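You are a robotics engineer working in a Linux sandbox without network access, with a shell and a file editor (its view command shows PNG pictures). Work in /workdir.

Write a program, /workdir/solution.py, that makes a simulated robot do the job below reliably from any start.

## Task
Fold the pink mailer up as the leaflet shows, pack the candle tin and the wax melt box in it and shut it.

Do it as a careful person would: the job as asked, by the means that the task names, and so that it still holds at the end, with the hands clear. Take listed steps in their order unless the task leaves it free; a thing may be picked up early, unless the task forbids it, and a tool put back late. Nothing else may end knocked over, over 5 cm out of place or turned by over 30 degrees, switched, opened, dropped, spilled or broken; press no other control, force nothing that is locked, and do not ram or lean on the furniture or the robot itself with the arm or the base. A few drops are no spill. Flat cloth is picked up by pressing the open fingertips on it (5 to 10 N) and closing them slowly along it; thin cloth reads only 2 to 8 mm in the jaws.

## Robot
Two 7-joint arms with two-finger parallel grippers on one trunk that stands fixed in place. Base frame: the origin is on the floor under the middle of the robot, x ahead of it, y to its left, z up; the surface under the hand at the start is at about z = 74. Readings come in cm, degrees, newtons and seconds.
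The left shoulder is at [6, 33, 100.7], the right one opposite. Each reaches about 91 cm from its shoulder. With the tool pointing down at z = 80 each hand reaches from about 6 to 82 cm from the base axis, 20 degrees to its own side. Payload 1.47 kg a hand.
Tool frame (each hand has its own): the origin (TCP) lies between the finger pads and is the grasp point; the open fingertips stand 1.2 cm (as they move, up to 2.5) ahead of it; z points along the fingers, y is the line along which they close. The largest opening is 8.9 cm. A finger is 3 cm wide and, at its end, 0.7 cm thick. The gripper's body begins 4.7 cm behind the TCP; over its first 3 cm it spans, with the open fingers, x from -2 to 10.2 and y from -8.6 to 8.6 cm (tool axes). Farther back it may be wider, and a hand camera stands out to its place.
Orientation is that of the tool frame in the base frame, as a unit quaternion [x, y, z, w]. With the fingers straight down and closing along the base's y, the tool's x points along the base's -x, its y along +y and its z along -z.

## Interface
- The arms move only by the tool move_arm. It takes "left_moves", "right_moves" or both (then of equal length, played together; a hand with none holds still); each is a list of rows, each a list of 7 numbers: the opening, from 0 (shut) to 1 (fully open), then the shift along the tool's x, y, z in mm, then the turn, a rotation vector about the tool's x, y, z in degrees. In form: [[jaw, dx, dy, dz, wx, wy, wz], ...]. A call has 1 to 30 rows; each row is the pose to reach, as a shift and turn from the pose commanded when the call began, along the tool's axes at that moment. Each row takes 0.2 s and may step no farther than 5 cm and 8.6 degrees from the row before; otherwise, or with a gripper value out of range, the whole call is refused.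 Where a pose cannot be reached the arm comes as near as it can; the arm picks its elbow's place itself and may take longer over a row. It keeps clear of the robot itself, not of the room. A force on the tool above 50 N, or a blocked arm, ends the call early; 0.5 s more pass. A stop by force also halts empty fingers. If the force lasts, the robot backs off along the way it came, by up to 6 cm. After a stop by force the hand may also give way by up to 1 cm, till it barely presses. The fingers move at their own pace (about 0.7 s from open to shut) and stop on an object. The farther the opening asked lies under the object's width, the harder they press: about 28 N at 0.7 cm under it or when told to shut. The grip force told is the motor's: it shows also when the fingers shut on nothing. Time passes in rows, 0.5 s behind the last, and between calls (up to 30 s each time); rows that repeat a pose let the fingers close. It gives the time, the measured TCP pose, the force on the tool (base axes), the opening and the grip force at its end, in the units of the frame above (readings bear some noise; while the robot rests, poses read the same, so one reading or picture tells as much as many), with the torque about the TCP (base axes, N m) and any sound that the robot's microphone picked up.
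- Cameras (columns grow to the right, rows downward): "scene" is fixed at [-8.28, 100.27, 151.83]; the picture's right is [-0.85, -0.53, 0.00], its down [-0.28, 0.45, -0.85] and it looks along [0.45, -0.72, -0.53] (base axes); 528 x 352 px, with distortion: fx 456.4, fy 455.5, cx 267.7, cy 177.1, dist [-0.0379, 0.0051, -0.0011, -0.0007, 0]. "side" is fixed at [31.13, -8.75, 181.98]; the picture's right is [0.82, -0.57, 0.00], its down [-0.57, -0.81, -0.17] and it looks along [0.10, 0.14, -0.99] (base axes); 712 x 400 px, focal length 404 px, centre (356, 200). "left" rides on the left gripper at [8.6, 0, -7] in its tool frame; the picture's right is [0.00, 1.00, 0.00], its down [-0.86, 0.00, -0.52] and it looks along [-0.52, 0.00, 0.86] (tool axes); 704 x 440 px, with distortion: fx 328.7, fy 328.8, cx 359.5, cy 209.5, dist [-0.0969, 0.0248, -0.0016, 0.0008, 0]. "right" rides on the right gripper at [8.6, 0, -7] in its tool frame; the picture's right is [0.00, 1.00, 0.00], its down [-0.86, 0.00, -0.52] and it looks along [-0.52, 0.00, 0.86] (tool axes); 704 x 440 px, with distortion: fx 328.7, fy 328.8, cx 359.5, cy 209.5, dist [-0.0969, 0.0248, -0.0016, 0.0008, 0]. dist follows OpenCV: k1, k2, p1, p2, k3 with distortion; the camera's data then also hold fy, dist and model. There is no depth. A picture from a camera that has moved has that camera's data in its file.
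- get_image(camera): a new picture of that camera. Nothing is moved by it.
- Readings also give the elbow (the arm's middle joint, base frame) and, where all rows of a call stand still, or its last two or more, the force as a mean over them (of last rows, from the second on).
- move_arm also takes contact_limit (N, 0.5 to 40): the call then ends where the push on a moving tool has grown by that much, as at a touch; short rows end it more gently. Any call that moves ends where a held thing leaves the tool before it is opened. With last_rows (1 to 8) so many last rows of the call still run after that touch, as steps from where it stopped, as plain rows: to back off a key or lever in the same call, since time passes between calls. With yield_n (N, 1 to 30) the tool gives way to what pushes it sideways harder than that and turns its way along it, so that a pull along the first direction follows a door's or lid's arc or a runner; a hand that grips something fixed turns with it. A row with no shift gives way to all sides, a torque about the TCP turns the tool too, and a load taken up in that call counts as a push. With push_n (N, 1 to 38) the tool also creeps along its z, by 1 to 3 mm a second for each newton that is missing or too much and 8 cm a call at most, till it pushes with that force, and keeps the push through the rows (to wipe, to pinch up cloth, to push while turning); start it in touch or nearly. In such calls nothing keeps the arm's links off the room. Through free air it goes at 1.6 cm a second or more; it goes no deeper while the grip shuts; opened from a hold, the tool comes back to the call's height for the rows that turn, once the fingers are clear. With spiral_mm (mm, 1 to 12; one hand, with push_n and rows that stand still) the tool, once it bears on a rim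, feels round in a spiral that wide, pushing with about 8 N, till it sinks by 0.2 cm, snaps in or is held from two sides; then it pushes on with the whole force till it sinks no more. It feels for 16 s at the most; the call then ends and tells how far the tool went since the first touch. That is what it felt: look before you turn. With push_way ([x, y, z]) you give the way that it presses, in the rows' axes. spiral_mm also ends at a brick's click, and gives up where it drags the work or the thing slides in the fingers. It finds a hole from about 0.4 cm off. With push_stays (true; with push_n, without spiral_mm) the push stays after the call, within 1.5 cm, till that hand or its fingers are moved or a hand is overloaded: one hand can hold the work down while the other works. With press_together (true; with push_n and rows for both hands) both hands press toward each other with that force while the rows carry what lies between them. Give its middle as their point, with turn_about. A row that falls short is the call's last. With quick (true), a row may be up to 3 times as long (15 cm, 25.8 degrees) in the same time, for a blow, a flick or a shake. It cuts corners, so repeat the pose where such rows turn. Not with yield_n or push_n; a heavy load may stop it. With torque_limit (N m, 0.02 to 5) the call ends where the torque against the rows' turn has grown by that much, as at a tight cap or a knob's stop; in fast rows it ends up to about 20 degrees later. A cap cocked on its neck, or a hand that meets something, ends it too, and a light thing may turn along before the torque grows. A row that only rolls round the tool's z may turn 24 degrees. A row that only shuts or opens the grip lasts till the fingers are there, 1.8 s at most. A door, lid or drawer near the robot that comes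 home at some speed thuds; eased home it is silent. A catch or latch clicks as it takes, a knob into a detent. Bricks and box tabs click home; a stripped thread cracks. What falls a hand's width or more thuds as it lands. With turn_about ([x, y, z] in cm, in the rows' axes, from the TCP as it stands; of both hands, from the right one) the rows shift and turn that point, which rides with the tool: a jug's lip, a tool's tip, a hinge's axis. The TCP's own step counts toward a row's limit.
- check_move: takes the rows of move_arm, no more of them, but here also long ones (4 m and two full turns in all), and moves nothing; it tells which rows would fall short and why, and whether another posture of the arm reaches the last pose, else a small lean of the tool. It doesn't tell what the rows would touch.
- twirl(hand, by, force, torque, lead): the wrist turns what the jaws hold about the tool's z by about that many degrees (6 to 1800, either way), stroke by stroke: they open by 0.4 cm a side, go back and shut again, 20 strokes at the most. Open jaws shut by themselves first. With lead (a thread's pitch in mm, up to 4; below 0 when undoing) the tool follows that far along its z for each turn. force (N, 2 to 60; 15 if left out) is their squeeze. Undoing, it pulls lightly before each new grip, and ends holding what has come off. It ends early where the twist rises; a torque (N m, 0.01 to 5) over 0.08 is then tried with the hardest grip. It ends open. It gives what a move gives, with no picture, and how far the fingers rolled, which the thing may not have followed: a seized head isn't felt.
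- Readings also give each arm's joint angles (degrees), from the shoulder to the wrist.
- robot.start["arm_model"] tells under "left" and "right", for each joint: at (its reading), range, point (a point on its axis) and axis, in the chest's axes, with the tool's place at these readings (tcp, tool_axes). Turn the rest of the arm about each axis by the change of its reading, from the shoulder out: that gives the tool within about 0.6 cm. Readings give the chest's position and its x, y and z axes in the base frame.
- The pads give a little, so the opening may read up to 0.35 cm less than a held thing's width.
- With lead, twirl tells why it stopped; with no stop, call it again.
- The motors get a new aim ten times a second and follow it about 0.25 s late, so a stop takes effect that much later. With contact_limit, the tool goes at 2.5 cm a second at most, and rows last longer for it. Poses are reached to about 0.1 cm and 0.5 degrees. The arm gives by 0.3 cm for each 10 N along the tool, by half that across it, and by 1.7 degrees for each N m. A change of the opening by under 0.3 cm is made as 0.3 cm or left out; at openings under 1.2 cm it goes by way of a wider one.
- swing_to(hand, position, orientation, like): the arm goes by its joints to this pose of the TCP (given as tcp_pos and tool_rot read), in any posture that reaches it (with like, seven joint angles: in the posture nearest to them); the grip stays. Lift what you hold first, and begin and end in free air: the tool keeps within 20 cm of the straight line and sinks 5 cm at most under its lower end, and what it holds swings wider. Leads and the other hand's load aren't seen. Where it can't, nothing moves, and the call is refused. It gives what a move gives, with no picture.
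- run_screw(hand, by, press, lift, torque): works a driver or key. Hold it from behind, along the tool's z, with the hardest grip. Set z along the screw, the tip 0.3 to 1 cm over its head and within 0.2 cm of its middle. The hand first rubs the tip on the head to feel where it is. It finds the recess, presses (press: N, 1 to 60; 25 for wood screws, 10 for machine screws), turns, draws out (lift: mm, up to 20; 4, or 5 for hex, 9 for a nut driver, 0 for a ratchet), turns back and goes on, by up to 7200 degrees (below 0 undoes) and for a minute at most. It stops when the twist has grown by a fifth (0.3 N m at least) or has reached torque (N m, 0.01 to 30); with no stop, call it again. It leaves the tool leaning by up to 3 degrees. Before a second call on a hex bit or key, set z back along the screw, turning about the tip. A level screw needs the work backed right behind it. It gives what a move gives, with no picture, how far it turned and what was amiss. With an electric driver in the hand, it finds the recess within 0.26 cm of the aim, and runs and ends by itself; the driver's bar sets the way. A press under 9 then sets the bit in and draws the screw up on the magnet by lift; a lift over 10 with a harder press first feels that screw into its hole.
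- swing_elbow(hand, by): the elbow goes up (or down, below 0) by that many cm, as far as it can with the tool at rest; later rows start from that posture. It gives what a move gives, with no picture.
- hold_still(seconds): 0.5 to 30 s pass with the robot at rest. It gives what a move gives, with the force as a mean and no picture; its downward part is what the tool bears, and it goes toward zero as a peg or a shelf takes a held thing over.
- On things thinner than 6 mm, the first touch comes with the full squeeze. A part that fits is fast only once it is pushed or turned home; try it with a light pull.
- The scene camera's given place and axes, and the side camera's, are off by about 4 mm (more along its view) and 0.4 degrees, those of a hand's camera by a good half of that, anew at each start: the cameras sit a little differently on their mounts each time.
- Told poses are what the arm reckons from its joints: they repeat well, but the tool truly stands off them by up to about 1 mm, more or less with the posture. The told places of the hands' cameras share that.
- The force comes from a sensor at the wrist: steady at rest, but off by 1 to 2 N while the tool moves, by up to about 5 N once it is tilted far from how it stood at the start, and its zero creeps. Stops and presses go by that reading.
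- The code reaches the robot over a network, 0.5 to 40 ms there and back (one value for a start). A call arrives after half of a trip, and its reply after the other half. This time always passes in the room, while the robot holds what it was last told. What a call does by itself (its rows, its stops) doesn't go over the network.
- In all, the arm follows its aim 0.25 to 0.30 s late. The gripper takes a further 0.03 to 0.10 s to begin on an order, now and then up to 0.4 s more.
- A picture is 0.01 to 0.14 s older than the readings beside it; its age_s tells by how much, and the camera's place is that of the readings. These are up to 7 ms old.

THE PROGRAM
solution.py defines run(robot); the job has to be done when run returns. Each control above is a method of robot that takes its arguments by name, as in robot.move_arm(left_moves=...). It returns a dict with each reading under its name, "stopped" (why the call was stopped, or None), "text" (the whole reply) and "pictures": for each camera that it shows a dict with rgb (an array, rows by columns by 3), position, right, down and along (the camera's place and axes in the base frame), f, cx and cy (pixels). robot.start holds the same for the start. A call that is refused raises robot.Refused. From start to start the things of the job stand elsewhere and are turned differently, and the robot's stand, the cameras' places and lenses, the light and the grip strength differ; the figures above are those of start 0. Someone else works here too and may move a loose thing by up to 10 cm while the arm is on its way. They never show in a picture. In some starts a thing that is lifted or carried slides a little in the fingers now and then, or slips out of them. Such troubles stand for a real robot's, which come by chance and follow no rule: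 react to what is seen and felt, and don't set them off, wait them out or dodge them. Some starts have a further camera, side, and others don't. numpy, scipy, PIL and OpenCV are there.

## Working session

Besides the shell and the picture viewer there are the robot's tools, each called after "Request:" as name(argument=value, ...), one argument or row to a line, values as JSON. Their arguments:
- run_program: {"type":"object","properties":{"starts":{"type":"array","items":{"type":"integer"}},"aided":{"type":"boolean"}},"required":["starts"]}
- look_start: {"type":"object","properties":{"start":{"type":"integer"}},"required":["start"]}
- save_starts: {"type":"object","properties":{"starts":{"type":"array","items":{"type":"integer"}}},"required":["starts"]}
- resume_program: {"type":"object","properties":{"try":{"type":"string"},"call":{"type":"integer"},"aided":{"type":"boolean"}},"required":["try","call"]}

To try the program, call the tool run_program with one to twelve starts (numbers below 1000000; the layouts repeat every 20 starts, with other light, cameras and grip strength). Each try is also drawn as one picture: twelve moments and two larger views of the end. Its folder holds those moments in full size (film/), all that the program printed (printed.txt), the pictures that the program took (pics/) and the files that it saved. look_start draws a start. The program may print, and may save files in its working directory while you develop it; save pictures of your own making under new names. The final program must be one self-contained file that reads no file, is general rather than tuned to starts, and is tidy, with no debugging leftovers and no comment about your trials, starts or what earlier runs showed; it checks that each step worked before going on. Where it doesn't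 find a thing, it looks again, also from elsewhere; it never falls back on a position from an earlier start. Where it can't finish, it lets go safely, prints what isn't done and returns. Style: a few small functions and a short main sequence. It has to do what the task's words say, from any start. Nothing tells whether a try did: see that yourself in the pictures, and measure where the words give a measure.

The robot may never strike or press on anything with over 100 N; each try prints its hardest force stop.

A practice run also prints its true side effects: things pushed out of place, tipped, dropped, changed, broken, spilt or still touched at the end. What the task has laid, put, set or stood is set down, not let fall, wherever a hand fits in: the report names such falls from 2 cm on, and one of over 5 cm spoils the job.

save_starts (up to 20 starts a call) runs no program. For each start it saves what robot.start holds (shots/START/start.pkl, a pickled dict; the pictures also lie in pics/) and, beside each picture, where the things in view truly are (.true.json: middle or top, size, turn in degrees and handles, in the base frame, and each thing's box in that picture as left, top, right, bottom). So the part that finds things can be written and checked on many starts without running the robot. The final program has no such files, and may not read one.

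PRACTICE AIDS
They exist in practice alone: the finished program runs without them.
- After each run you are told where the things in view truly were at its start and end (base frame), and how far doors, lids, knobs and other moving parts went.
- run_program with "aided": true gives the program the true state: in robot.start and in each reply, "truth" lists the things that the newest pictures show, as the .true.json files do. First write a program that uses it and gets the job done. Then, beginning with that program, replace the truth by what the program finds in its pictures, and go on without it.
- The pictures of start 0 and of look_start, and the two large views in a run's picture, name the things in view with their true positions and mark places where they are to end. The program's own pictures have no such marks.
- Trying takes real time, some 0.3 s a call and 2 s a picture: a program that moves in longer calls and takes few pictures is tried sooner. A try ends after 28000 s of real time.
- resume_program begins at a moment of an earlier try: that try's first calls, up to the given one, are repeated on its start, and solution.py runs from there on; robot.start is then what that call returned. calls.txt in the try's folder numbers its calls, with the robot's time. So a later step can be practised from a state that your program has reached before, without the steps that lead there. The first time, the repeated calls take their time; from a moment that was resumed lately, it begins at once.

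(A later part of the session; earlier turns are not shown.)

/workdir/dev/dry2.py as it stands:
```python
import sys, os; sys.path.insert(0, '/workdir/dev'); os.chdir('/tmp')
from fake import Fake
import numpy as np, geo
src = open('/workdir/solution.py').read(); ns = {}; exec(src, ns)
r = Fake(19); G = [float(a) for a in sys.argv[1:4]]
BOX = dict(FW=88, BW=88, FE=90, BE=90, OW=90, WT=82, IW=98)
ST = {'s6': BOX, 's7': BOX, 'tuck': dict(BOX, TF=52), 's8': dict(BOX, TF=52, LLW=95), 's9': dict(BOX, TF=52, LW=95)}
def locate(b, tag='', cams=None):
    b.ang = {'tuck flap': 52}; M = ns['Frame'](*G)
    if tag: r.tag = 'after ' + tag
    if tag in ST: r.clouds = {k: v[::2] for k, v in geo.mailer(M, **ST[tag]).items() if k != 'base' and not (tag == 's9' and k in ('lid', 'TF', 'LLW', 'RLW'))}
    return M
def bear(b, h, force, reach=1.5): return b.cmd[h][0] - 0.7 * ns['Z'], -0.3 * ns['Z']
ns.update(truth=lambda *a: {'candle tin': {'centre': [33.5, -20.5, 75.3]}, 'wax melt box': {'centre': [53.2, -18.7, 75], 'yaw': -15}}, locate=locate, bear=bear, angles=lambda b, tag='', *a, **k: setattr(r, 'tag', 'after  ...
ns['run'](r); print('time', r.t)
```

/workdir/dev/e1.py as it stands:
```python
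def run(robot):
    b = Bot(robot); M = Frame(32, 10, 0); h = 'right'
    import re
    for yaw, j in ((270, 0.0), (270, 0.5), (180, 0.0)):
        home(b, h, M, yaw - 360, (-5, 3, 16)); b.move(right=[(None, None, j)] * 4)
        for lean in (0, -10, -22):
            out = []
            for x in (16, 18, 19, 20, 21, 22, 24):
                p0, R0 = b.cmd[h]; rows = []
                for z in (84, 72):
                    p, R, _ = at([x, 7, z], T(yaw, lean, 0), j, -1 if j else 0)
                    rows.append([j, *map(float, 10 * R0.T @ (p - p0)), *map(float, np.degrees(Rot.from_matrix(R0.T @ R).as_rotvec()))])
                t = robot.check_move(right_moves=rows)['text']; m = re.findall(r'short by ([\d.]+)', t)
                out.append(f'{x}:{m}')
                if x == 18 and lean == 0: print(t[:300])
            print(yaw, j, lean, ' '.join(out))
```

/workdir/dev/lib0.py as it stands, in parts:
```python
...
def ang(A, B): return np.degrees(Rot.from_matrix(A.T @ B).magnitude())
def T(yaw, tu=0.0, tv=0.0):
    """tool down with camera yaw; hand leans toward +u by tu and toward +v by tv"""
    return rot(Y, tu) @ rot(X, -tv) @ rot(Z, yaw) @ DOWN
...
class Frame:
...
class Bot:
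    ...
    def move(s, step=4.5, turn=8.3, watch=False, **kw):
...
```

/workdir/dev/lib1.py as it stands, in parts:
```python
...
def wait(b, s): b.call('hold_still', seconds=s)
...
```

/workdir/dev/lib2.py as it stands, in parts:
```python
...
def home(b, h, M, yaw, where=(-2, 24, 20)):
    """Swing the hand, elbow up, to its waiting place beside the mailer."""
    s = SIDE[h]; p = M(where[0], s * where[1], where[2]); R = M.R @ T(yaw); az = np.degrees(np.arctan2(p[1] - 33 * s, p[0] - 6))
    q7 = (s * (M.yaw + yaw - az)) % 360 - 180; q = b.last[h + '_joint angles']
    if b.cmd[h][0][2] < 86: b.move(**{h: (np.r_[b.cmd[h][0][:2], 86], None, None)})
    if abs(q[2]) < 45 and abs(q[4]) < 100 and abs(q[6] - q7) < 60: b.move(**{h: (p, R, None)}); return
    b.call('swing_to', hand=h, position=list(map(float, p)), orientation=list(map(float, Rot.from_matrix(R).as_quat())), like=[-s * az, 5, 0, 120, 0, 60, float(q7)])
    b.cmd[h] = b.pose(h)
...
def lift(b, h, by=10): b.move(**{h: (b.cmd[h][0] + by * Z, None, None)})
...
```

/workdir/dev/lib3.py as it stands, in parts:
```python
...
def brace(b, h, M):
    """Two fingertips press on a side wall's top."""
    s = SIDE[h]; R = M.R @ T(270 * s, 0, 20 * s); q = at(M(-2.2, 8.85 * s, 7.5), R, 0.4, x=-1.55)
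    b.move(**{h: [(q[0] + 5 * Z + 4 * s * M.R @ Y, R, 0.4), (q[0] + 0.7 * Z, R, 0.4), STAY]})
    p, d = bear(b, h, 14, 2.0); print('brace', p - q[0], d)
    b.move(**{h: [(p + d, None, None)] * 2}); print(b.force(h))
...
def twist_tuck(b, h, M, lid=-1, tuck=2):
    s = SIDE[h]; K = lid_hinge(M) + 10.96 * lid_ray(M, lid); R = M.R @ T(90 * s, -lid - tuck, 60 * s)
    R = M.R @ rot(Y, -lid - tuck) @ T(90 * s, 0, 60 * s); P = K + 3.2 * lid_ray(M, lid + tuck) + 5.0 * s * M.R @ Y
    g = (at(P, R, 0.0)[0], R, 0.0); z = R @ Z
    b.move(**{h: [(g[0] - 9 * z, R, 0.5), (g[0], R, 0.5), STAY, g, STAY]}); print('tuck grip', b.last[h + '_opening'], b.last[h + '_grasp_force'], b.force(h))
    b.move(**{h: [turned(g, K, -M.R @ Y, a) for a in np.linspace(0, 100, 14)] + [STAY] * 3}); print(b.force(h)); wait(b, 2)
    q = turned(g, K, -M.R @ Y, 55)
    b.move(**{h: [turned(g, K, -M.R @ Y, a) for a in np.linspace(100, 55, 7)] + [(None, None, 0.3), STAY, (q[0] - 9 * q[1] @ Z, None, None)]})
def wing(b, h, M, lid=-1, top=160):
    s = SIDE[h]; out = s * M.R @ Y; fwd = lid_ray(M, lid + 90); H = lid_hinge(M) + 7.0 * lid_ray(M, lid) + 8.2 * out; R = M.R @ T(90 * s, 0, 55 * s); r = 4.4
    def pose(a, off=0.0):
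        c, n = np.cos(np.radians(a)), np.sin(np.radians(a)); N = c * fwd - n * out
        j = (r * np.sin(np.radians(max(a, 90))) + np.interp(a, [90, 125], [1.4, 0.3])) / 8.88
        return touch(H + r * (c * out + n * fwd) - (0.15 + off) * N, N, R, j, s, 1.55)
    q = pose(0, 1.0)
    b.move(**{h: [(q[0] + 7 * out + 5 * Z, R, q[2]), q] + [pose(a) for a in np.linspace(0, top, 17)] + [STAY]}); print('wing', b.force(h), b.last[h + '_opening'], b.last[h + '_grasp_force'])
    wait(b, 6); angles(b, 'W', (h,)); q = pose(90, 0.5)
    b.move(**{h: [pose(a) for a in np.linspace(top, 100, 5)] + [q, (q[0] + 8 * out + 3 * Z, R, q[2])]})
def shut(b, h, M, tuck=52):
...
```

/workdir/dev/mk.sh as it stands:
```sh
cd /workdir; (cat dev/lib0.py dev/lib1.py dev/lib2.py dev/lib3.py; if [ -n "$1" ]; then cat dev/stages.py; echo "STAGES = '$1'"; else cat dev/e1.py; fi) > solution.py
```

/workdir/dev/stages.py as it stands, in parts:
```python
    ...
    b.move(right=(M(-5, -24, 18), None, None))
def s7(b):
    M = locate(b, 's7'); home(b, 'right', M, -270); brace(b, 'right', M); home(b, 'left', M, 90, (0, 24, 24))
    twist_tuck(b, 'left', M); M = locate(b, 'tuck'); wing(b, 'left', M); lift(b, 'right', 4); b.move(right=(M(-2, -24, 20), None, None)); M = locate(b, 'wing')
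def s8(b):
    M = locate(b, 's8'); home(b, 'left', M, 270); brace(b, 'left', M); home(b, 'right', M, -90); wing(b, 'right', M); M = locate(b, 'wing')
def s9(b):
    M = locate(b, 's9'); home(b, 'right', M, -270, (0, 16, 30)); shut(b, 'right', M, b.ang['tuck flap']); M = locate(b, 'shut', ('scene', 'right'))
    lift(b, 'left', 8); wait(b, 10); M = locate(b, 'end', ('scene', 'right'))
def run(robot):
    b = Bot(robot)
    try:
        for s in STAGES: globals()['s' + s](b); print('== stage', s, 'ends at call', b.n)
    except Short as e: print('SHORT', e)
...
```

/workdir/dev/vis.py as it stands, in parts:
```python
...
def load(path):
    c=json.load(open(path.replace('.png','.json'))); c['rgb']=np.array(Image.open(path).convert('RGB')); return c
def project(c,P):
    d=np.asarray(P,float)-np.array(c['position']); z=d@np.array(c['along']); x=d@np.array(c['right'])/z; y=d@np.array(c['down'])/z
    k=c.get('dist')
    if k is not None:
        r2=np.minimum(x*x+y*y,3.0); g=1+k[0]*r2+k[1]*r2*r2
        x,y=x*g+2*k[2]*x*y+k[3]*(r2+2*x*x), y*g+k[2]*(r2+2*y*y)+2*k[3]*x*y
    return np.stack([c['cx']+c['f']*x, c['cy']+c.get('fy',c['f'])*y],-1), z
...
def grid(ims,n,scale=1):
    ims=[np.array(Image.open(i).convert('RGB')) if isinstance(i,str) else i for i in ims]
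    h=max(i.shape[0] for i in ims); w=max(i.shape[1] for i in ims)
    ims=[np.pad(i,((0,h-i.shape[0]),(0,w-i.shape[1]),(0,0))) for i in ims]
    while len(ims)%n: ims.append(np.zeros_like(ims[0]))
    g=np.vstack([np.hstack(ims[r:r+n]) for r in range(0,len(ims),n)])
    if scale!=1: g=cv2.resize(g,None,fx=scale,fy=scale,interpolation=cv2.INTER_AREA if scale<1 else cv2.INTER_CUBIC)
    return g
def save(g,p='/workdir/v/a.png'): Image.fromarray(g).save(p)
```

```bash
cd /workdir; python3 - <<'E'
s=open('dev/stages.py').read()
a=s.index('def s7'); z=s.index('def run(robot)')
s=s[:a]+'''def s7(b):
    M = locate(b, 's7'); home(b, 'left', M, 270); brace(b, 'left', M); home(b, 'right', M, -90, (0, 24, 24))
    twist_tuck(b, 'right', M); M = locate(b, 'tuck'); wing(b, 'right', M); lift(b, 'left', 4); b.move(left=(M(-2, 24, 20), None, None)); M = locate(b, 'wing')
def s8(b):
    M = locate(b, 's8'); home(b, 'right', M, -270); brace(b, 'right', M); home(b, 'left', M, 90); wing(b, 'left', M); M = locate(b, 'wing')
def s9(b):
    M = locate(b, 's9'); home(b, 'left', M, 270, (0, 16, 30)); shut(b, 'left', M, b.ang['tuck flap']); M = locate(b, 'shut', ('scene', 'left'))
    lift(b, 'right', 8); wait(b, 10); M = locate(b, 'end', ('scene', 'left'))
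'''+s[z:]
open('dev/stages.py','w').write(s)
E
sh dev/mk.sh 6789; V=1 python3 dev/dry2.py 39.7 8.8 0 | tail -24; python3 dev/dry2.py 44 10 0; sh dev/mk.sh 456789
```

```text
   !14 after packed t=36 [  40  -26   -7  151   -7   51 -142]
   !15 after s7 t=41 [ 17 -14  -3 157  33  36  78]
   !16 after s7 t=42 [ 18 -12  -3 157  34  34  76]
   !17 after s7 t=47 card 0.7 ('mid1', 'TF'); [  44    2  -20  131   82   53 -124]
   !18 after s7 t=51 right UNREACH 7.7@13; right j5 margin 1; card 0.7 ('mid1', 'TF'); [ -35 -106   98  159  174   71 -169]
   !19 after s7 t=56 right UNREACH 7.7@0; right j5 margin 1; [ -47  -85   76  171  148  102 -157]
   !20 after tuck t=62 card -0.7 ('palm', 'RLW'); [ -79  -75   87  135  124  111 -117]
   !21 after W t=70 card -0.7 ('palm', 'RLW'); [ -92  -74   78  140  110  127 -131]
   !22 after W t=70 [ 16 -19  -3 156  28  42  82]
   !23 after W t=72 [  4 -27 -15 148  15  63  73]
   !24 after s8 t=76 [ 43   1  -2 144  35  27 101]
   !25 after s8 t=77 [ 43   2  -1 144  37  25  99]
   !26 after s8 t=85 card 0.1 ('mid1', 'LLW'); [  14    4  -14  139   68   64 -138]
   !27 after W t=93 card 0.1 ('mid1', 'LLW'); [   4    3  -24  134   53   78 -139]
   !28 after s9 t=98 [ 20  -2  12 117   0  64 121]
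   !29 after s9 t=101 [ 22  -8  14 136   3  53 125]
   !30 after L3 t=102 [ 22 -11  16 142   0  45 128]
   !31 after L4 t=105 hands 3.9 back; [ 20 -15  23 153 -13  28 143]
   !32 after L6 t=108 hands 3.8 back; [  8 -18  37 160 -33  17 165]
   !33 after L8 t=111 hands 3.2 back; [ 24  -5  16 147   2  38 129]
   !34 after L89 t=112 hands 3.2 back; [ 24  -4  16 147   2  37 129]
   !35 after L92 t=122 hands 3.2 back; [ 25 -17  14 138   5  58 126]
   !36 after shut t=123 hands 3.3 back; [ 42  -9  -3 141  25  38 111]
time 132.89999999999998
   !1 after s6 t=8 right j4 margin 5
   !2 after s6 t=9 right j4 margin 6
   !5 after s6 t=16 card 0.6 ('link1', 'LIW')
   !6 after s6 t=18 card 0.6 ('link-1', 'RWT')
   !13 after s6 t=34 card 0.7 ('link-1', 'RIW')
   !17 after s7 t=47 card 0.7 ('mid1', 'TF')
   !18 after s7 t=51 right UNREACH 8.1@15; right j7 margin 2; card 0.7 ('mid1', 'TF')
   !19 after s7 t=56 right UNREACH 8.1@0; right j7 margin 2
   !20 after tuck t=61 card -0.7 ('palm', 'RLW')
   !21 after W t=70 card -0.7 ('palm', 'RLW')
   !26 after s8 t=85 card 0.1 ('mid1', 'LLW')
   !27 after W t=93 card 0.1 ('mid1', 'LLW')
   !31 after L4 t=105 hands 3.9 back
   !32 after L6 t=107 hands 3.8 back
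   !33 after L8 t=110 hands 3.2 back
   !34 after L89 t=112 hands 3.2 back
   !35 after L92 t=122 hands 3.2 back
   !36 after shut t=123 hands 3.3 back
time 132.7
```

```bash
cd /workdir; python3 - <<'E'
s=open('dev/lib3.py').read()
s=s.replace("; R = M.R @ T(90 * s, -lid - tuck, 60 * s)\n","\n").replace("T(90 * s, 0, 60 * s)","T(270 * s, 0, 60 * s)").replace("T(90 * s, 0, 55 * s)","T(270 * s, 0, 55 * s)").replace("N, R, j, s, 1.55)","N, R, j, -s, -1.55)")
open('dev/lib3.py','w').write(s)
s=open('dev/stages.py').read()
s=s.replace("home(b, 'right', M, -90, (0, 24, 24))","home(b, 'right', M, -270, (0, 24, 24))").replace("home(b, 'left', M, 90); wing","home(b, 'left', M, 270); wing")
open('dev/stages.py','w').write(s)
E
sh dev/mk.sh 6789; V=1 python3 dev/dry2.py 39.7 8.8 0 | tail -22|head -13; sh dev/mk.sh 456789
```

```text
   !17 after s7 t=47 card 0.7 ('mid-1', 'TF'); [ 44   2 -20 131  82  53  56]
   !18 after s7 t=51 card 0.7 ('mid-1', 'TF'); [ 46  12 -14 156 152  87 -91]
   !19 after s7 t=56 [ 44 -27 -17 162 121  37 -27]
   !20 after tuck t=62 card -0.7 ('palm', 'RLW'); [ 51  11 -24 132  88  51  49]
   !21 after W t=70 card -0.7 ('palm', 'RLW'); [ 42  -1 -34 140  70  59  49]
   !22 after W t=70 [ 16 -19  -3 156  28  42  82]
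   !23 after W t=72 [  4 -27 -15 148  15  63  73]
   !24 after s8 t=76 [ 43   1  -2 144  35  27 101]
   !25 after s8 t=77 [ 43   2  -1 144  37  25  99]
   !26 after s8 t=78 [  1 -29  -1 148  -1  60  91]
   !27 after s8 t=84 card 0.1 ('mid-1', 'LLW'); [ 16   4 -16 139  68  64  42]
   !28 after W t=92 card 0.1 ('mid-1', 'LLW'); [  5   3 -26 134  53  78  40]
   !29 after s9 t=96 [ 20  -2  12 117   0  64 121]
```

```bash
cd /workdir; sh dev/mk.sh e456789
```

```text
(no output)
```

Request:
resume_program(
  try="045_start19",
  call=124,
  aided=true,
)

```text
start 19: the program ran to its end; ended at 557 s after 140 calls; force stops 1, the hardest at 53 N; side effects: mailer right dust is still touched; wax melt box was let fall 2 cm into its place; picture: runs/053_start19/film.png
truly, at the start (base frame, cm): pink mailer middle [42.1, 11.2, 74.1], turned -82.0 degrees; candle tin middle [33.5, -20.5, 75.3], turned -38.0 degrees; pink mailer inside top [42.5, 11.2, 74.3], turned -82.0 degrees; wax melt box middle [53.2, -18.7, 75.0], turned -15.0 degrees; grooved post middle [48.7, -44.0, 80.8], turned -90.0 degrees; lantern roof middle [59.9, -38.0, 76.7], turned -90.0 degrees; grooved post middle [44.2, -44.0, 80.8], turned -90.0 degrees; grooved post middle [39.7, -44.0, 80.8], turned -90.0 degrees; pink mailer left outer wall middle [40.3, 23.8, 74.1], turned to -0.0 degrees (shut 90.0, open 0.0); red pillar candle middle [35.9, -34.0, 77.5], turned 90.0 degrees; pink mailer left wall top middle [39.8, 27.6, 74.1], turned to 0.0 degrees (shut 90.0, open 0.0); pink mailer left back ear middle [49.4, 23.8, 74.1], turned to 0.0 degrees (shut 90.0, open 0.0); pink mailer left front ear middle [31.6, 21.3, 74.1], turned to -0.0 degrees (shut 90.0, open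 0.0); pink mailer left inner wall middle [39.2, 31.3, 74.1], turned to 0.0 degrees (shut 90.0, open 0.0); pink mailer back wall middle [51.2, 12.5, 74.1], turned to -0.0 degrees (shut 90.0, open 0.0); post holder middle [41.9, -44.0, 75.2], turned -90.0 degrees
truly, at the end (base frame, cm): pink mailer middle [36.8, 8.6, 76.2], turned -110.0 degrees; candle tin middle [40.8, 12.4, 76.5], turned -55.0 degrees; pink mailer inside top [37.2, 8.5, 76.3], turned -110.0 degrees; wax melt box middle [50.3, -18.1, 75.0], turned -10.0 degrees; pink mailer right lid wing middle [34.2, 1.2, 86.8], turned to -42.8 degrees (shut 90.0, open 0.0); pink mailer right wall top middle [34.3, 1.8, 84.9], turned to 84.5 degrees (shut 90.0, open 0.0); pink mailer right outer wall middle [33.9, 0.8, 81.6], turned to 89.6 degrees (shut 90.0, open 0.0); pink mailer right front ear middle [31.1, 2.2, 81.4], turned to 89.5 degrees (shut 90.0, open 0.0); pink mailer right inner wall middle [34.2, 1.5, 81.6], turned to 94.9 degrees (shut 90.0, open 0.0); pink mailer right back ear middle [37.0, 0.0, 81.4], turned to 89.5 degrees (shut 90.0, open 0.0); pink mailer lid middle [37.5, 10.0, 82.9], turned to 89.8 degrees (shut 90.0, open 0.0); pink mailer tuck flap middle [32.1, 11.3, 79.9], turned to 89.8 degrees (shut 90.0, open 0.0); pink mailer front wall middle [31.8, 11.3, 79.5], turned to 89.3 degrees (shut 90.0, open 0.0); pink mailer left wall top middle [40.4, 18.3, 80.9], turned to 89.5 degrees (shut 90.0, open 0.0); pink mailer back wall middle [42.4, 7.4, 79.6], turned to 90.4 degrees (shut 90.0, open 0.0); pink mailer left lid wing middle [40.0, 16.8, 78.7], turned to 93.9 degrees (shut 90.0, open 0.0)
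truly, parts that move: pink mailer left outer wall turns from 90 (shut) to 0 (open) degrees: -0 at the start, -0 to 90.4 on the way, 89.6 at the end; pink mailer left wall top turns from 90 (shut) to 0 (open) degrees: 0 at the start, -0.9 to 91.8 on the way, 89.5 at the end; pink mailer left back ear turns from 90 (shut) to 0 (open) degrees: 0 at the start, 0 to 149.6 on the way, 89.5 at the end; pink mailer left front ear turns from 90 (shut) to 0 (open) degrees: -0 at the start, -0 to 153.4 on the way, 89.5 at the end; pink mailer left inner wall turns from 90 (shut) to 0 (open) degrees: 0 at the start, 0 to 121.3 on the way, 89.8 at the end; pink mailer back wall turns from 90 (shut) to 0 (open) degrees: -0 at the start, -0 to 91.1 on the way, 90.4 at the end; pink mailer right inner wall turns from 90 (shut) to 0 (open) degrees: 15.7 at the start, 15.7 to 122.5 on the way, 94.9 at the end; pink mailer right wall top turns from 90 (shut) to 0 (open) degrees: 1.1 at the start, 1 to 86.2 on the way, 84.5 at the end
== stage 7 ends at call 99
[100] s8 t=488.8 [36.8, 8.0, 74.1] -110.0 0 BW=91.0 LFE=89.5 LLW=-1.2 LOW=89.6 LWT=90.4 lid=1.6 RBE=89.5 RIW=94.7 RLW=1.5 ROW=89.6 RWT=84.6 TF=55.4 FL [0.5 0.4 0.2] FR [ 0.3  0.6 -0.3]
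brace [-0.04  0.11 -0.16] [-0.15 -0.07 -0.94]
[-2.1 -2.  15.2]
wing [0.6 2.  0. ] 1.79 0.4
[109] W t=511.1 [36.8, 8.1, 74.1] -109.0 0 LIW=89.3 LLW=159.5 LOW=89.6 LWT=90.2 lid=-2.9 RBE=90.0 RFE=90.0 RIW=94.8 RLW=0.8 ROW=90.3 RWT=84.5 TF=55.4 FL [0.55 1.48 0.15] FR [-1.53 -1.23 14.41]
[111] wing t=513.3 [36.8, 8.1, 74.1] -109.0 0 BW=89.6 FW=90.5 LLW=94.2 LWT=90.1 lid=-1.3 RBE=90.0 RFE=90.0 RIW=94.8 RLW=0.8 ROW=90.3 RWT=84.5 TF=55.4 FL [0.9 0.8 0.2] FR [-1.6 -1.9 15. ]
== stage 8 ends at call 111
[112] s9 t=513.3 [36.8, 8.1, 74.1] -109.0 0 BW=89.6 FW=90.5 LLW=94.2 LWT=90.1 lid=-1.3 RBE=90.0 RFE=90.0 RIW=94.8 RLW=0.8 ROW=90.3 RWT=84.5 TF=55.4 FL [0.9 0.8 0.2] FR [-1.6 -1.9 15. ]
[117] L3 t=521.9 [36.8, 8.2, 74.1] -109.0 0 BW=91.1 FW=90.5 LIW=89.4 LLW=94.1 LWT=90.0 lid=26.0 RBE=90.0 RIW=94.8 RLW=-28.8 ROW=90.3 RWT=84.5 TF=87.0 FL [1.5 1.  5.5] FR [-2.9 -0.8 14.4]
4.93 3.1
[120] L4 t=523.7 [36.8, 8.2, 74.1] -109.0 0 BW=91.0 FW=90.5 LIW=89.4 LLW=94.1 LWT=90.0 lid=33.9 RBE=90.0 RIW=94.8 RLW=-37.3 ROW=90.3 RWT=84.5 TF=96.5 FL [-0.5  0.2  6.5] FR [-2.5 -1.  14.3]
4.93 2.7
[123] L6 t=526.3 [36.8, 8.2, 74.1] -109.0 0 BW=89.1 FW=90.5 LIW=89.6 LLW=94.1 LWT=89.8 lid=50.1 RBE=89.9 RIW=94.8 RLW=-51.8 ROW=90.3 RWT=84.5 TF=108.8 FL [-2.1  0.8  8.1] FR [-2.5 -1.  13.6]
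4.03 4.9
[126] L8 t=528.9 [36.8, 8.2, 74.1] -109.0 0 FW=90.5 LFE=89.5 LIW=89.6 LLW=94.1 LWT=89.8 lid=66.4 RBE=89.8 RIW=94.8 RLW=-61.6 ROW=90.3 RWT=84.5 TF=106.5 FL [-2.9  1.2  6.2] FR [-1.8 -1.4 13.6]
3.87 4.2
[129] L89 t=532.1 [36.8, 8.2, 74.1] -109.0 0 FW=89.2 LFE=89.5 LLW=94.1 LWT=89.6 lid=85.9 RBE=89.9 RFE=89.9 RIW=94.8 RLW=-64.0 ROW=90.3 RWT=84.5 TF=93.4 FL [-0.1  0.4  4.2] FR [-1.6 -1.5 13.8]
[133] L92 t=541.9 [36.8, 8.2, 74.1] -109.0 0 FW=89.3 LFE=89.5 LLW=94.1 LWT=89.6 lid=90.0 RBE=89.9 RFE=89.9 RIW=94.8 RLW=-66.3 ROW=90.3 RWT=84.5 TF=89.6 FL [-0.48  0.12  3.38] FR [-1.35 -1.28 13.74]
[136] shut t=545.1 [36.8, 8.2, 74.1] -109.0 0 BW=90.4 FW=89.3 LLW=94.1 LWT=89.6 lid=90.0 RBE=89.8 RFE=89.8 RIW=94.8 RLW=-66.2 ROW=90.3 RWT=84.5 TF=89.6 FL [-0.3  0.2  0.3] FR [-1.  -1.6 14. ]
[140] end t=556.6 [36.8, 8.6, 76.2] -110.0 13 BW=90.4 FW=89.3 LLW=93.9 LWT=89.5 lid=89.8 RBE=89.5 RFE=89.5 RIW=94.9 RLW=-42.8 ROW=89.6 RWT=84.5 TF=89.8 FL [-0.38  0.33  0.25] FR [ 0.05  0.11 -0.22]
== stage 9 ends at call 140
```

```bash
cd /workdir; grep -n "" runs/053*/printed.txt | sed -n '1,52p' | cut -c1-250
```

```text
1:[1] s3 t=271.4 [39.7, 8.8, 74.2] -90.0 0 BW=71.2 FW=76.3 LBE=77.7 LFE=78.8 lid=0.9 RBE=76.9 RFE=78.3 RIW=15.7 RWT=1.1 TF=1.6 FL [0.4 0.4 0.4] FR [-0.3  0.7 -0.2]
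2:== stage e ends at call 16
3:[17] s4 t=316.3 [39.7, 8.8, 74.1] -90.0 0 BW=64.8 FW=69.7 LBE=88.3 LFE=90.3 LIW=17.6 LWT=-0.8 lid=0.8 RBE=76.8 RFE=78.3 FL [1.  1.  0.6] FR [-0.3  0.4  0. ]
4:[27] B t=343.2 [39.8, 8.8, 74.1] -90.0 0 BW=65.1 FW=69.7 LBE=88.3 LFE=90.3 lid=0.8 RBE=89.4 RFE=89.5 RIW=97.3 ROW=89.8 RWT=10.7 FL [-0.1  0.3 12.5] FR [-0.2  0.3  1.9]
5:dz 0.015700986337861877 [ 0.   0.  -1.3] [0.28 0.77 6.8 ] [-0.03 -0.05  0.01]
6:[-0.45  1.17 10.46] [-0.1  -0.03  0.01] 1.73
7:[33] U t=351.3 [39.8, 8.9, 74.1] -90.0 0 LBE=90.6 LFE=95.2 LLW=-1.4 LWT=-0.8 lid=-1.0 RBE=89.5 RFE=89.5 RIW=98.5 ROW=89.4 RWT=9.1 FL [-0.45  1.17 10.46] FR [0.1  0.39 1.29]
8:[35] D t=355.2 [39.8, 8.9, 74.1] -90.0 0 BW=87.8 FW=91.3 LBE=91.0 LFE=95.6 LLW=-1.4 RBE=90.0 RFE=90.0 RIW=122.5 ROW=90.4 RWT=55.6 FL [-1.   0.9 11. ] FR [-3.  -2.9 14.7]
9:0.99 9.4
10:[ 0.47 -0.05  1.72] 0.91 7.6 [-4.69 -9.8  34.89]
11:[38] Q t=361.6 [39.8, 8.9, 74.1] -90.0 0 BW=88.2 FW=91.2 LBE=91.6 LFE=96.9 LLW=-1.4 RBE=89.5 RFE=89.6 RIW=110.2 ROW=89.9 RWT=69.8 FL [-1.2  0.4 11. ] FR [1.4 1.4 4.3]
12:  # 39 heard: click, click
13:[ 0.49 -0.01  1.53] 0.91 8.6 [-4.71 -9.71 36.01]
14:[41] Q t=368.1 [39.7, 8.8, 74.2] -90.0 0 BW=88.3 FW=91.1 LBE=91.5 LFE=96.9 LLW=-1.4 RBE=89.5 RFE=89.5 RIW=94.1 ROW=89.7 RWT=86.2 FL [-1.5  0.3 11.5] FR [ 1.2  3.5 -1. ]
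15:== stage 4 ends at call 42
16:[43] s5 t=369.1 [39.7, 8.8, 74.2] -90.0 1 BW=88.3 FW=91.0 LBE=88.3 LFE=90.4 LLW=-1.4 lid=-1.0 RBE=89.5 RFE=89.5 RIW=94.1 ROW=89.7 RWT=86.2 FL [0.3 0.5 0.4] FR [ 0.1  0.3 -0.6]
17:[47] B t=383.4 [39.8, 8.8, 74.2] -90.0 1 FW=91.0 LBE=89.5 LFE=90.3 LIW=86.5 LLW=-1.4 LOW=89.6 LWT=23.1 RBE=89.5 RFE=89.5 RIW=94.2 ROW=89.7 RWT=86.2 FL [0.4 0.4 1.2] FR [ 0.2  0.2 -0.1]
18:[49] D t=386.8 [39.7, 8.7, 74.2] -90.0 0 FW=91.0 LBE=90.0 LFE=90.0 LIW=121.3 LLW=-1.4 LOW=90.4 LWT=57.7 RBE=89.5 RFE=89.5 RIW=94.2 ROW=89.7 RWT=86.2 FL [-0.3  2.7 13.2] FR [-0.4 -1.4 -0.2]
19:0.96 7.4
20:  # 50 heard: click, click | stopped in row 21 (left hand): the force on the tool passed its limit at 53 N (the readings are from after the stop); 
21:[ 0.3  -0.74  1.33] 0.96 7.1 [ 4.99  1.06 34.5 ]
22:[52] Q t=392.3 [39.7, 9.1, 74.9] -89.0 3 BW=89.1 FW=90.9 LBE=89.5 LFE=89.5 LIW=88.6 LOW=89.6 LWT=91.8 RBE=90.0 RFE=90.0 RIW=94.2 ROW=90.3 RWT=86.1 FL [ 1.  -0.2 -5.2] FR [-1.1  1.   5.5]
23:[58] side t=400.6 [39.8, 8.8, 74.1] -90.0 0 LFE=89.5 LIW=88.8 LLW=-1.4 LOW=89.6 LWT=90.6 lid=-0.8 RFE=89.5 RIW=94.4 ROW=89.6 RWT=85.0 TF=1.1 FL [0.1 0.4 0.3] FR [ 0.2  0.6 -0.1]
24:== stage 5 ends at call 58
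25:[59] s6 t=400.6 [39.8, 8.8, 74.1] -90.0 0 LFE=89.5 LIW=88.8 LLW=-1.4 LOW=89.6 LWT=90.6 lid=-0.8 RFE=89.5 RIW=94.4 ROW=89.6 RWT=85.0 TF=1.1 FL [0.1 0.4 0.3] FR [ 0.2  0.6 -0.1]
26:grip 5.41 16.2 [-0.42  0.44  1.68]
27:weight [-0.43  0.15 -0.39]
28:[ 0.   0.6 -0.8]
29:set [ 0.05  0.15 -0.05]
30:grip 4.64 21.1 [0.2  0.41 0.05]
31:weight [ 0.1  0.4 -0.1]
32:[ 0.3  0.6 -0.1]
33:set [ 0.02  0.04 -0.44]
34:[79] packed t=443.1 [39.8, 8.8, 74.1] -90.0 0 BW=89.3 FW=90.8 LFE=89.5 LIW=88.8 LWT=90.6 lid=-0.8 RBE=89.5 RIW=94.4 ROW=89.6 RWT=85.0 TF=1.1 FL [0.  0.  0.6] FR [ 0.3  0.4 -0.1]
35:[array([2.4, 4.7, 1.6]), array([ 10.5, -26.9,   1. ])]
36:== stage 6 ends at call 80
37:[81] s7 t=444.9 [39.8, 8.8, 74.1] -90.0 0 LFE=89.5 LIW=88.8 LLW=-1.4 LOW=89.6 LWT=90.6 RBE=89.5 RIW=94.4 ROW=89.6 RWT=85.0 TF=1.1 FL [-0.2 -0.1  0.3] FR [ 0.1  0.5 -0.2]
38:brace [ 0.06  0.03 -0.13] [-0.22  0.03 -0.67]
39:[-1.7  0.2 12.9]
40:tuck grip 0.29 25.4 [ 0.14  1.02 -0.25]
41:[-1.41 -0.16  1.31]
42:[92] tuck t=471.9 [40.0, 8.8, 74.1] -90.0 0 BW=89.4 FW=90.6 LFE=89.8 LIW=88.9 LLW=-1.3 LOW=90.0 LWT=90.5 ROW=89.6 RWT=84.9 TF=57.0 FL [ 0.7  1.2 10.5] FR [ 0.1  0.4 -0.2]
43:wing [ 0.5  0.2 -0.4] 1.76 0.0
44:[95] W t=484.4 [37.4, 8.1, 74.2] -106.0 0 BW=91.1 FW=90.6 LFE=89.5 LIW=89.0 LLW=-1.2 LOW=89.6 LWT=90.4 lid=4.1 RBE=89.5 RLW=1.8 RWT=84.6 TF=55.4 FL [-0.96  0.33  6.93] FR [ 0.28  0.32 -0.21]
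45:[99] wing t=488.8 [36.8, 8.0, 74.1] -110.0 0 BW=91.0 LFE=89.5 LLW=-1.2 LOW=89.6 LWT=90.4 lid=1.6 RBE=89.5 RIW=94.7 RLW=1.5 ROW=89.6 RWT=84.6 TF=55.4 FL [0.5 0.4 0.2] FR [ 0.3  0.6 -0.3]
46:== stage 7 ends at call 99
47:[100] s8 t=488.8 [36.8, 8.0, 74.1] -110.0 0 BW=91.0 LFE=89.5 LLW=-1.2 LOW=89.6 LWT=90.4 lid=1.6 RBE=89.5 RIW=94.7 RLW=1.5 ROW=89.6 RWT=84.6 TF=55.4 FL [0.5 0.4 0.2] FR [ 0.3  0.6 -0.3]
48:brace [-0.04  0.11 -0.16] [-0.15 -0.07 -0.94]
49:[-2.1 -2.  15.2]
50:wing [0.6 2.  0. ] 1.79 0.4
51:[109] W t=511.1 [36.8, 8.1, 74.1] -109.0 0 LIW=89.3 LLW=159.5 LOW=89.6 LWT=90.2 lid=-2.9 RBE=90.0 RFE=90.0 RIW=94.8 RLW=0.8 ROW=90.3 RWT=84.5 TF=55.4 FL [0.55 1.48 0.15] FR [-1.53 -1.23 14.41]
52:[111] wing t=513.3 [36.8, 8.1, 74.1] -109.0 0 BW=89.6 FW=90.5 LLW=94.2 LWT=90.1 lid=-1.3 RBE=90.0 RFE=90.0 RIW=94.8 RLW=0.8 ROW=90.3 RWT=84.5 TF=55.4 FL [0.9 0.8 0.2] FR [-1.6 -1.9 15. ]
```

View /workdir/runs/053_start19/film.png

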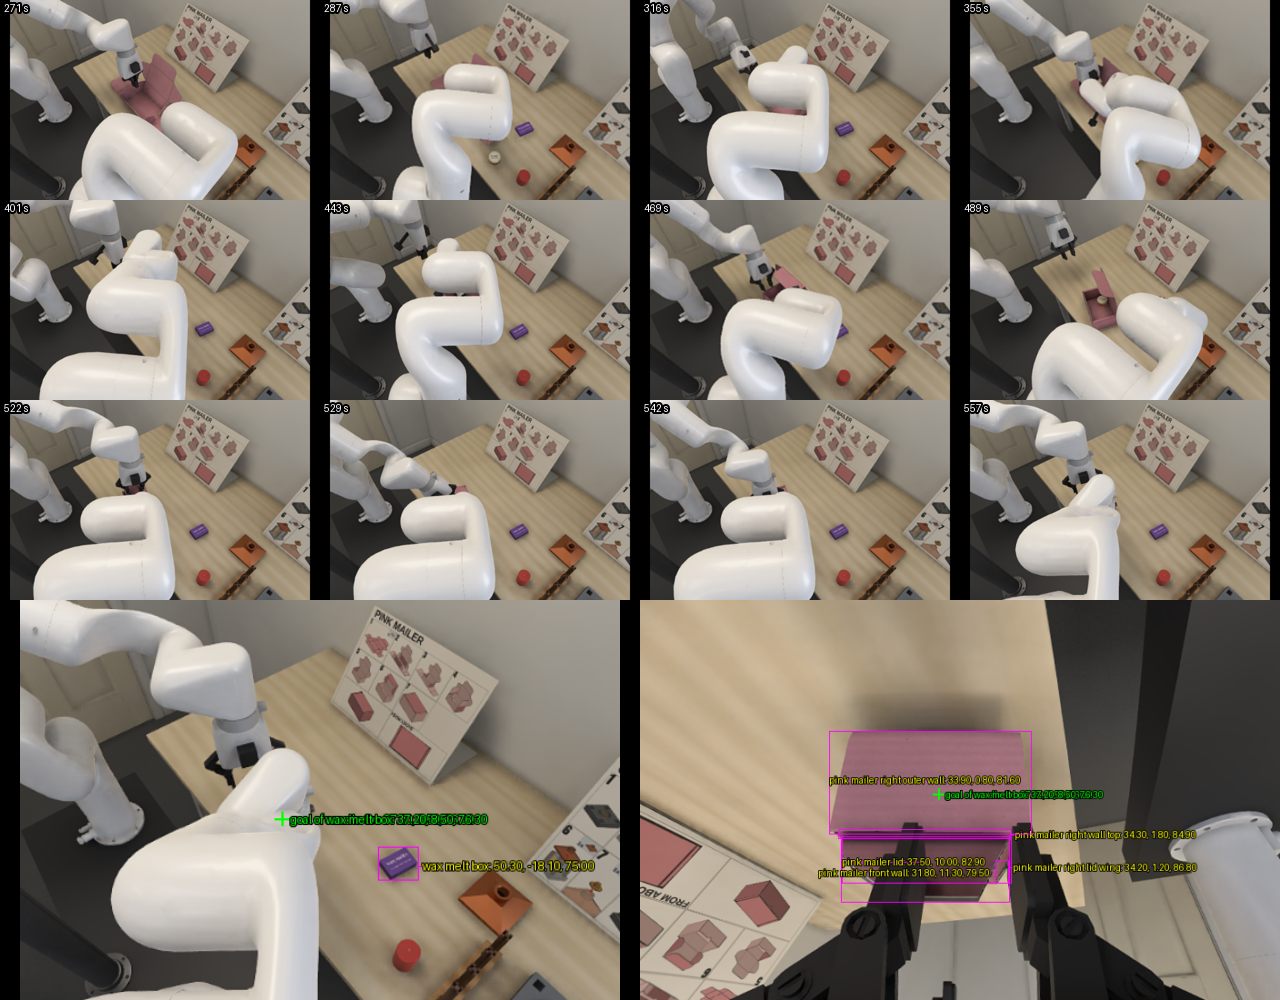

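```bash
cd /workdir; grep -A2 -E "^(6[3-9]|7[0-8]) " runs/053*/log.txt | grep -v "left p" | cut -c1-200; grep -A2 -E "^(50|51|93|94) " runs/053*/log.txt | cut -c1-220
```

```text
64 move_arm t=413.4 []
   right p=[ 32.88 -20.39  77.01] F=[-0.42  0.44  1.68] open=5.41 g=16.2 q=[ -21  -11   39  172  -56   -1 -104] e=[5.7, -29.29, 130.19]
65 move_arm t=415.3 []
   right p=[ 32.8  -20.4   88.05] F=[-0.43  0.15 -0.39] open=5.41 g=16.9 q=[  32  -41   -4  172  -20   35 -135] e=[-6.8, -41.59, 126.2]
66 move_arm t=418.4 []
   right p=[41.49  9.26 78.22] F=[ 0.   0.6 -0.8] open=5.41 g=17.4 q=[ 44  26   8 118 -38  29 -96] e=[18.11, -20.08, 124.6]
67 move_arm t=420.5 ["stopped in row 8 (right hand): the force on the tool changed by as much as was asked; the commanded pose now lies on the row's line, as far along as the tool got"]
   right p=[41.46  9.26 77.3 ] F=[0.1 0.7 0. ] open=5.41 g=16.5 q=[ 45  28   8 118 -40  29 -94] e=[18.3, -19.6, 124.22]
68 move_arm t=422.3 []
   right p=[41.49  9.13 87.24] F=[0.3 0.1 0. ] open=6.0 g=0.0 q=[  41   16   14  117  -29   40 -105] e=[15.0, -23.61, 127.5]
69 move_arm t=424.5 []
   right p=[41.42  5.16 77.62] F=[ 0.3  0.3 -0.2] open=0.0 g=22.7 q=[ 45  29  11 113 -39  48 -94] e=[18.5, -19.1, 123.92]
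70 move_arm t=428.6 []
   right p=[41.49  8.9  88.22] F=[0.  0.4 0. ] open=0.0 g=23.0 q=[  45   24   15  102  -32   64 -102] e=[16.51, -20.4, 125.48]
71 move_arm t=430.4 []
   right p=[ 34.81 -15.18  89.88] F=[0.  0.5 0. ] open=0.0 g=22.4 q=[  38  -22    6  153  -28   50 -116] e=[0.91, -36.41, 129.79]
72 move_arm t=433.9 []
   right p=[ 50.97 -18.05  76.85] F=[0.2  0.41 0.05] open=4.64 g=21.1 q=[  29   19  -10  132    1   26 -146] e=[19.01, -26.8, 126.82]
73 move_arm t=435.1 ['stopped in row 5 (right hand): the held thing left the tool; the commanded pose is now the measured one']
   right p=[ 51.08 -18.1   87.82] F=[-0.74  0.18  0.76] open=3.97 g=0.0 q=[  29    5  -10  128   -2   43 -144] e=[13.1, -30.1, 129.4]
74 move_arm t=435.8 []
   right p=[ 51.05 -18.1   87.92] F=[ 0.1  0.4 -0.1] open=3.97 g=0.0 q=[  29    5  -10  128   -2   44 -144] e=[13.11, -30.12, 129.52]
75 move_arm t=439.2 []
   right p=[37.87  8.17 77.92] F=[ 0.3  0.6 -0.1] open=3.97 g=0.0 q=[  44   24    9  120  -14   34 -116] e=[17.49, -20.61, 125.19]
76 move_arm t=441.3 ["stopped in row 8 (right hand): the force on the tool changed by as much as was asked; the commanded pose now lies on the row's line, as far along as the tool got"]
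   right p=[37.92  8.23 76.77] F=[0.1 0.3 0.4] open=3.97 g=0.1 q=[  45   26    9  119  -14   32 -116] e=[17.88, -20.09, 124.71]
77 move_arm t=443.1 []
   right p=[37.87  8.22 86.82] F=[ 0.3  0.4 -0.1] open=5.15 g=0.0 q=[  42   15   12  117  -10   46 -120] e=[14.5, -23.9, 127.72]
50 move_arm t=391.5 ['heard: click, click', 'stopped in row 21 (left hand): the force on the tool passed its limit at 53 N (the readings are from after the stop); the commanded pose is now the measured one']
   left p=[38.6  17.84 77.69] F=[ 4.99  1.06 34.5 ] open=0.96 g=7.1 q=[ 80   0 -63 159 -65   6 -96] e=[11.0, 31.11, 130.0]
   right p=[39.21 -0.1  78.08] F=[-0.08  0.75  0.94] open=0.96 g=8.8 q=[ 163  -34 -114  134  -80   45  -72] e=[24.7, -33.71, 123.81]
51 move_arm t=392.3 []
   left p=[38.88 17.92 78.84] F=[ 1.  -0.2 -5.2] open=1.12 g=10.2 q=[ 82  -5 -63 159 -68  12 -94] e=[10.6, 33.7, 130.1]
   right p=[39.3  -0.01 78.35] F=[-1.1  1.   5.5] open=0.99 g=8.9 q=[ 163  -34 -113  134  -81   45  -71] e=[24.51, -33.69, 124.01]
--
93 move_arm t=477.9 []
   left p=[37.47 19.97 82.76] F=[-1.1  0.3  6.9] open=3.65 g=1.4 q=[ 16 -12  -1 157  36  34  75] e=[5.19, 33.29, 130.5]
   right p=[45.38  1.63 88.12] F=[ 0.5  0.2 -0.4] open=1.76 g=0.0 q=[ 44  11 -17 131  87  50  49] e=[14.79, -26.79, 128.4]
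94 hold_still t=484.4 []
   left p=[37.45 19.97 82.74] F=[-0.96  0.33  6.93] open=3.65 g=2.2 q=[ 16 -12  -1 157  36  34  75] e=[5.19, 33.29, 130.5]
   right p=[45.38  1.6  88.15] F=[ 0.28  0.32 -0.21] open=1.79 g=0.0 q=[ 44  11 -17 131  87  50  49] e=[14.8, -26.81, 128.5]
```

```bash
cd /workdir
python3 - <<'E'
import sys; sys.path.insert(0,'dev')
from vis import *
import pickle
ims=[]
for n in range(20):
    S=pickle.load(open(f'shots/{n}/start.pkl','rb'))
    ims.append(cv2.resize(S['pictures']['left']['rgb'][::-1,::-1].copy(),(352,220),interpolation=cv2.INTER_AREA))
save(grid(ims,4))
print(S['pictures']['left'].keys(), S['pictures']['scene'].keys(), S.keys())
E
```

```text
dict_keys(['position', 'right', 'down', 'along', 'f', 'cx', 'cy', 'fy', 'dist', 'model', 'age_s', 'rgb']) dict_keys(['position', 'right', 'down', 'along', 'f', 'cx', 'cy', 'fy', 'dist', 'model', 'age_s', 'rgb']) dict_keys(['stopped', 'text', 'time', 'left_tcp_pos', 'left_tool_rot', 'left_force', 'left_moment', 'left_opening', 'left_grasp_force', 'left_joint angles', 'left_elbow', 'right_tcp_pos', 'right_tool_rot', 'right_force', 'right_moment', 'right_opening', 'right_grasp_force', 'right_joint angles', 'right_elbow', 'chest position', 'chest axes', 'pictures', 'arm_model'])
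```

View /workdir/v/a.png

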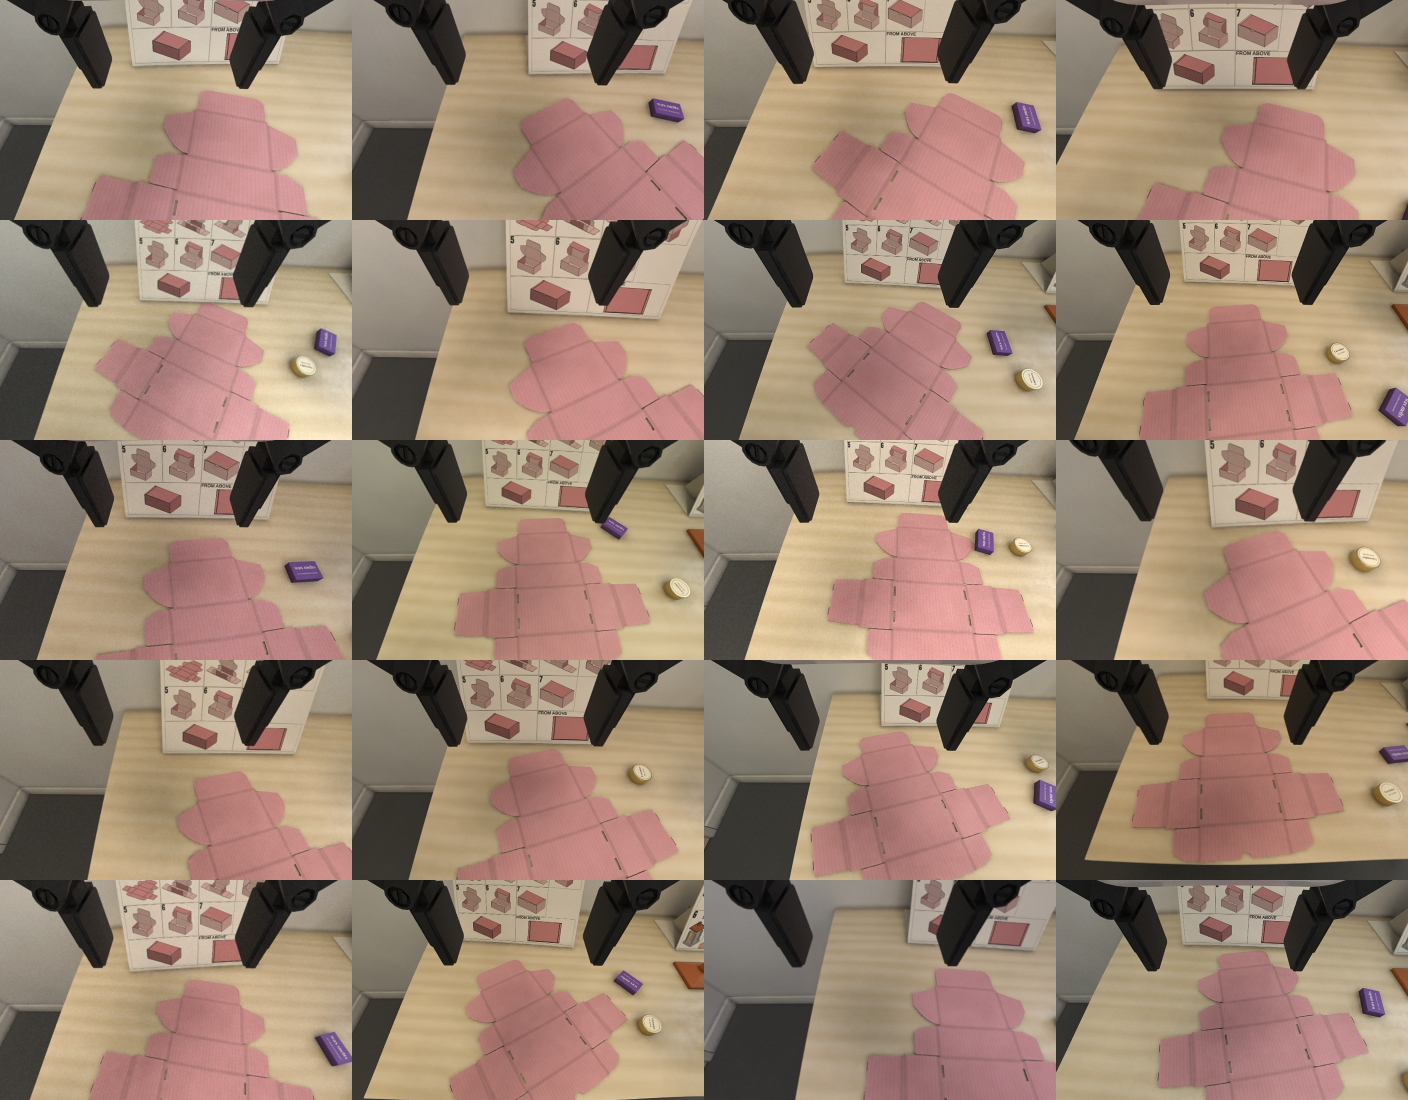

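```bash
cd /workdir; cat > dev/shots.py <<'E'
import pickle, json, glob, numpy as np
def start(n): return pickle.load(open(f'/workdir/shots/{n}/start.pkl', 'rb'))
def things(n):
    T = {}
    for f in glob.glob(f'/workdir/shots/{n}/**/*.true.json', recursive=True):
        for t in json.load(open(f))['things']: T[t['name'].replace('pink mailer ', '')] = t
    return T
def blank(T):
    m = T['pink mailer']; c = np.array(m['centre'][:2]); ys = []
    for n, t in T.items():
        if n.endswith('inner wall') or n.endswith('outer wall') or n.endswith('wall top'): d = (np.array(t['pivot'][:2]) - c) * (1 if n[0] == 'l' else -1); ys.append(np.degrees(np.arctan2(d[1], d[0])) - 90)
    return np.array([*c, np.mean(ys + [m['yaw'] + 90])])
E
python3 - <<'E'
import sys; sys.path.insert(0,'dev')
from vis import *; from shots import *; from lib0 import *
A={k:[] for k in ('card','table','wax','tintop')}
for n in range(20):
    S=start(n); Tt=things(n); M=Frame(*blank(Tt))
    for cam,c in S['pictures'].items():
        im=cv2.GaussianBlur(c['rgb'].astype(np.float32),(0,0),1)+2
        def col(P):
            px,z=project(c,np.array(P)); ok=(z>0)&(px>3).all(1)&(px[:,0]<im.shape[1]-3)&(px[:,1]<im.shape[0]-3)
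            v=im[px[ok,1].astype(int),px[ok,0].astype(int)]; v=v[v.sum(1)>150]; v=v[v.max(1)/v.min(1)>1.17]
            if len(v)<len(P)*0.3: return None
            v=np.median(v,0); return np.log(v[0]/v[1]),np.log(v[1]/v[2]),v.mean()
        for k,P in (('card',[M(u,v,.3) for u in range(-10,28,2) for v in range(-7,8,2)]),('table',[M(u,v,0) for u in (-10,9,12) for v in (-20,-17,17,20)]+[M(27,v,0) for v in (-11,11)]),('wax',[np.array(Tt['wax melt box']['centre'])+[a,b,1] for a in (-1,0,1) for b in (-1,0,1)]),('tintop',[np.array(Tt['candle tin']['centre'])+[a,b,1.3] for a in (-1.5,0,1.5) for b in (-1.5,0,1.5)])):
            r=col(P)
            if r: A[k].append((*r,n,cam))
for k,v in A.items():
    a=np.array([x[:3] for x in v]); print(k,len(a),'\n',np.percentile(a,[0,5,50,95,100],axis=0).T, 'diff',np.percentile(a[:,0]-a[:,1],[0,5,50,95,100]))
E
```

```text
card 75 
 [[  0.31   0.32   0.36   0.4    0.53]
 [ -0.04   0.     0.04   0.07   0.12]
 [110.17 122.07 141.75 162.83 173.58]] diff [0.28 0.3  0.33 0.37 0.4 ]
table 78 
 [[  0.07   0.09   0.13   0.16   0.27]
 [  0.16   0.19   0.23   0.28   0.33]
 [118.39 143.07 165.15 188.27 201.26]] diff [-0.16 -0.15 -0.11 -0.07 -0.04]
wax 67 
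 [[  0.08   0.19   0.29   0.37   0.45]
 [ -0.57  -0.53  -0.43  -0.29   0.09]
 [ 74.08  91.03 112.77 135.18 154.21]] diff [-0.01  0.49  0.73  0.85  0.95]
tintop 63 
 [[  0.03   0.04   0.08   0.13   0.23]
 [  0.1    0.12   0.17   0.25   0.32]
 [ 76.31 148.97 185.17 214.82 226.55]] diff [-0.19 -0.13 -0.09 -0.06 -0.02]
```

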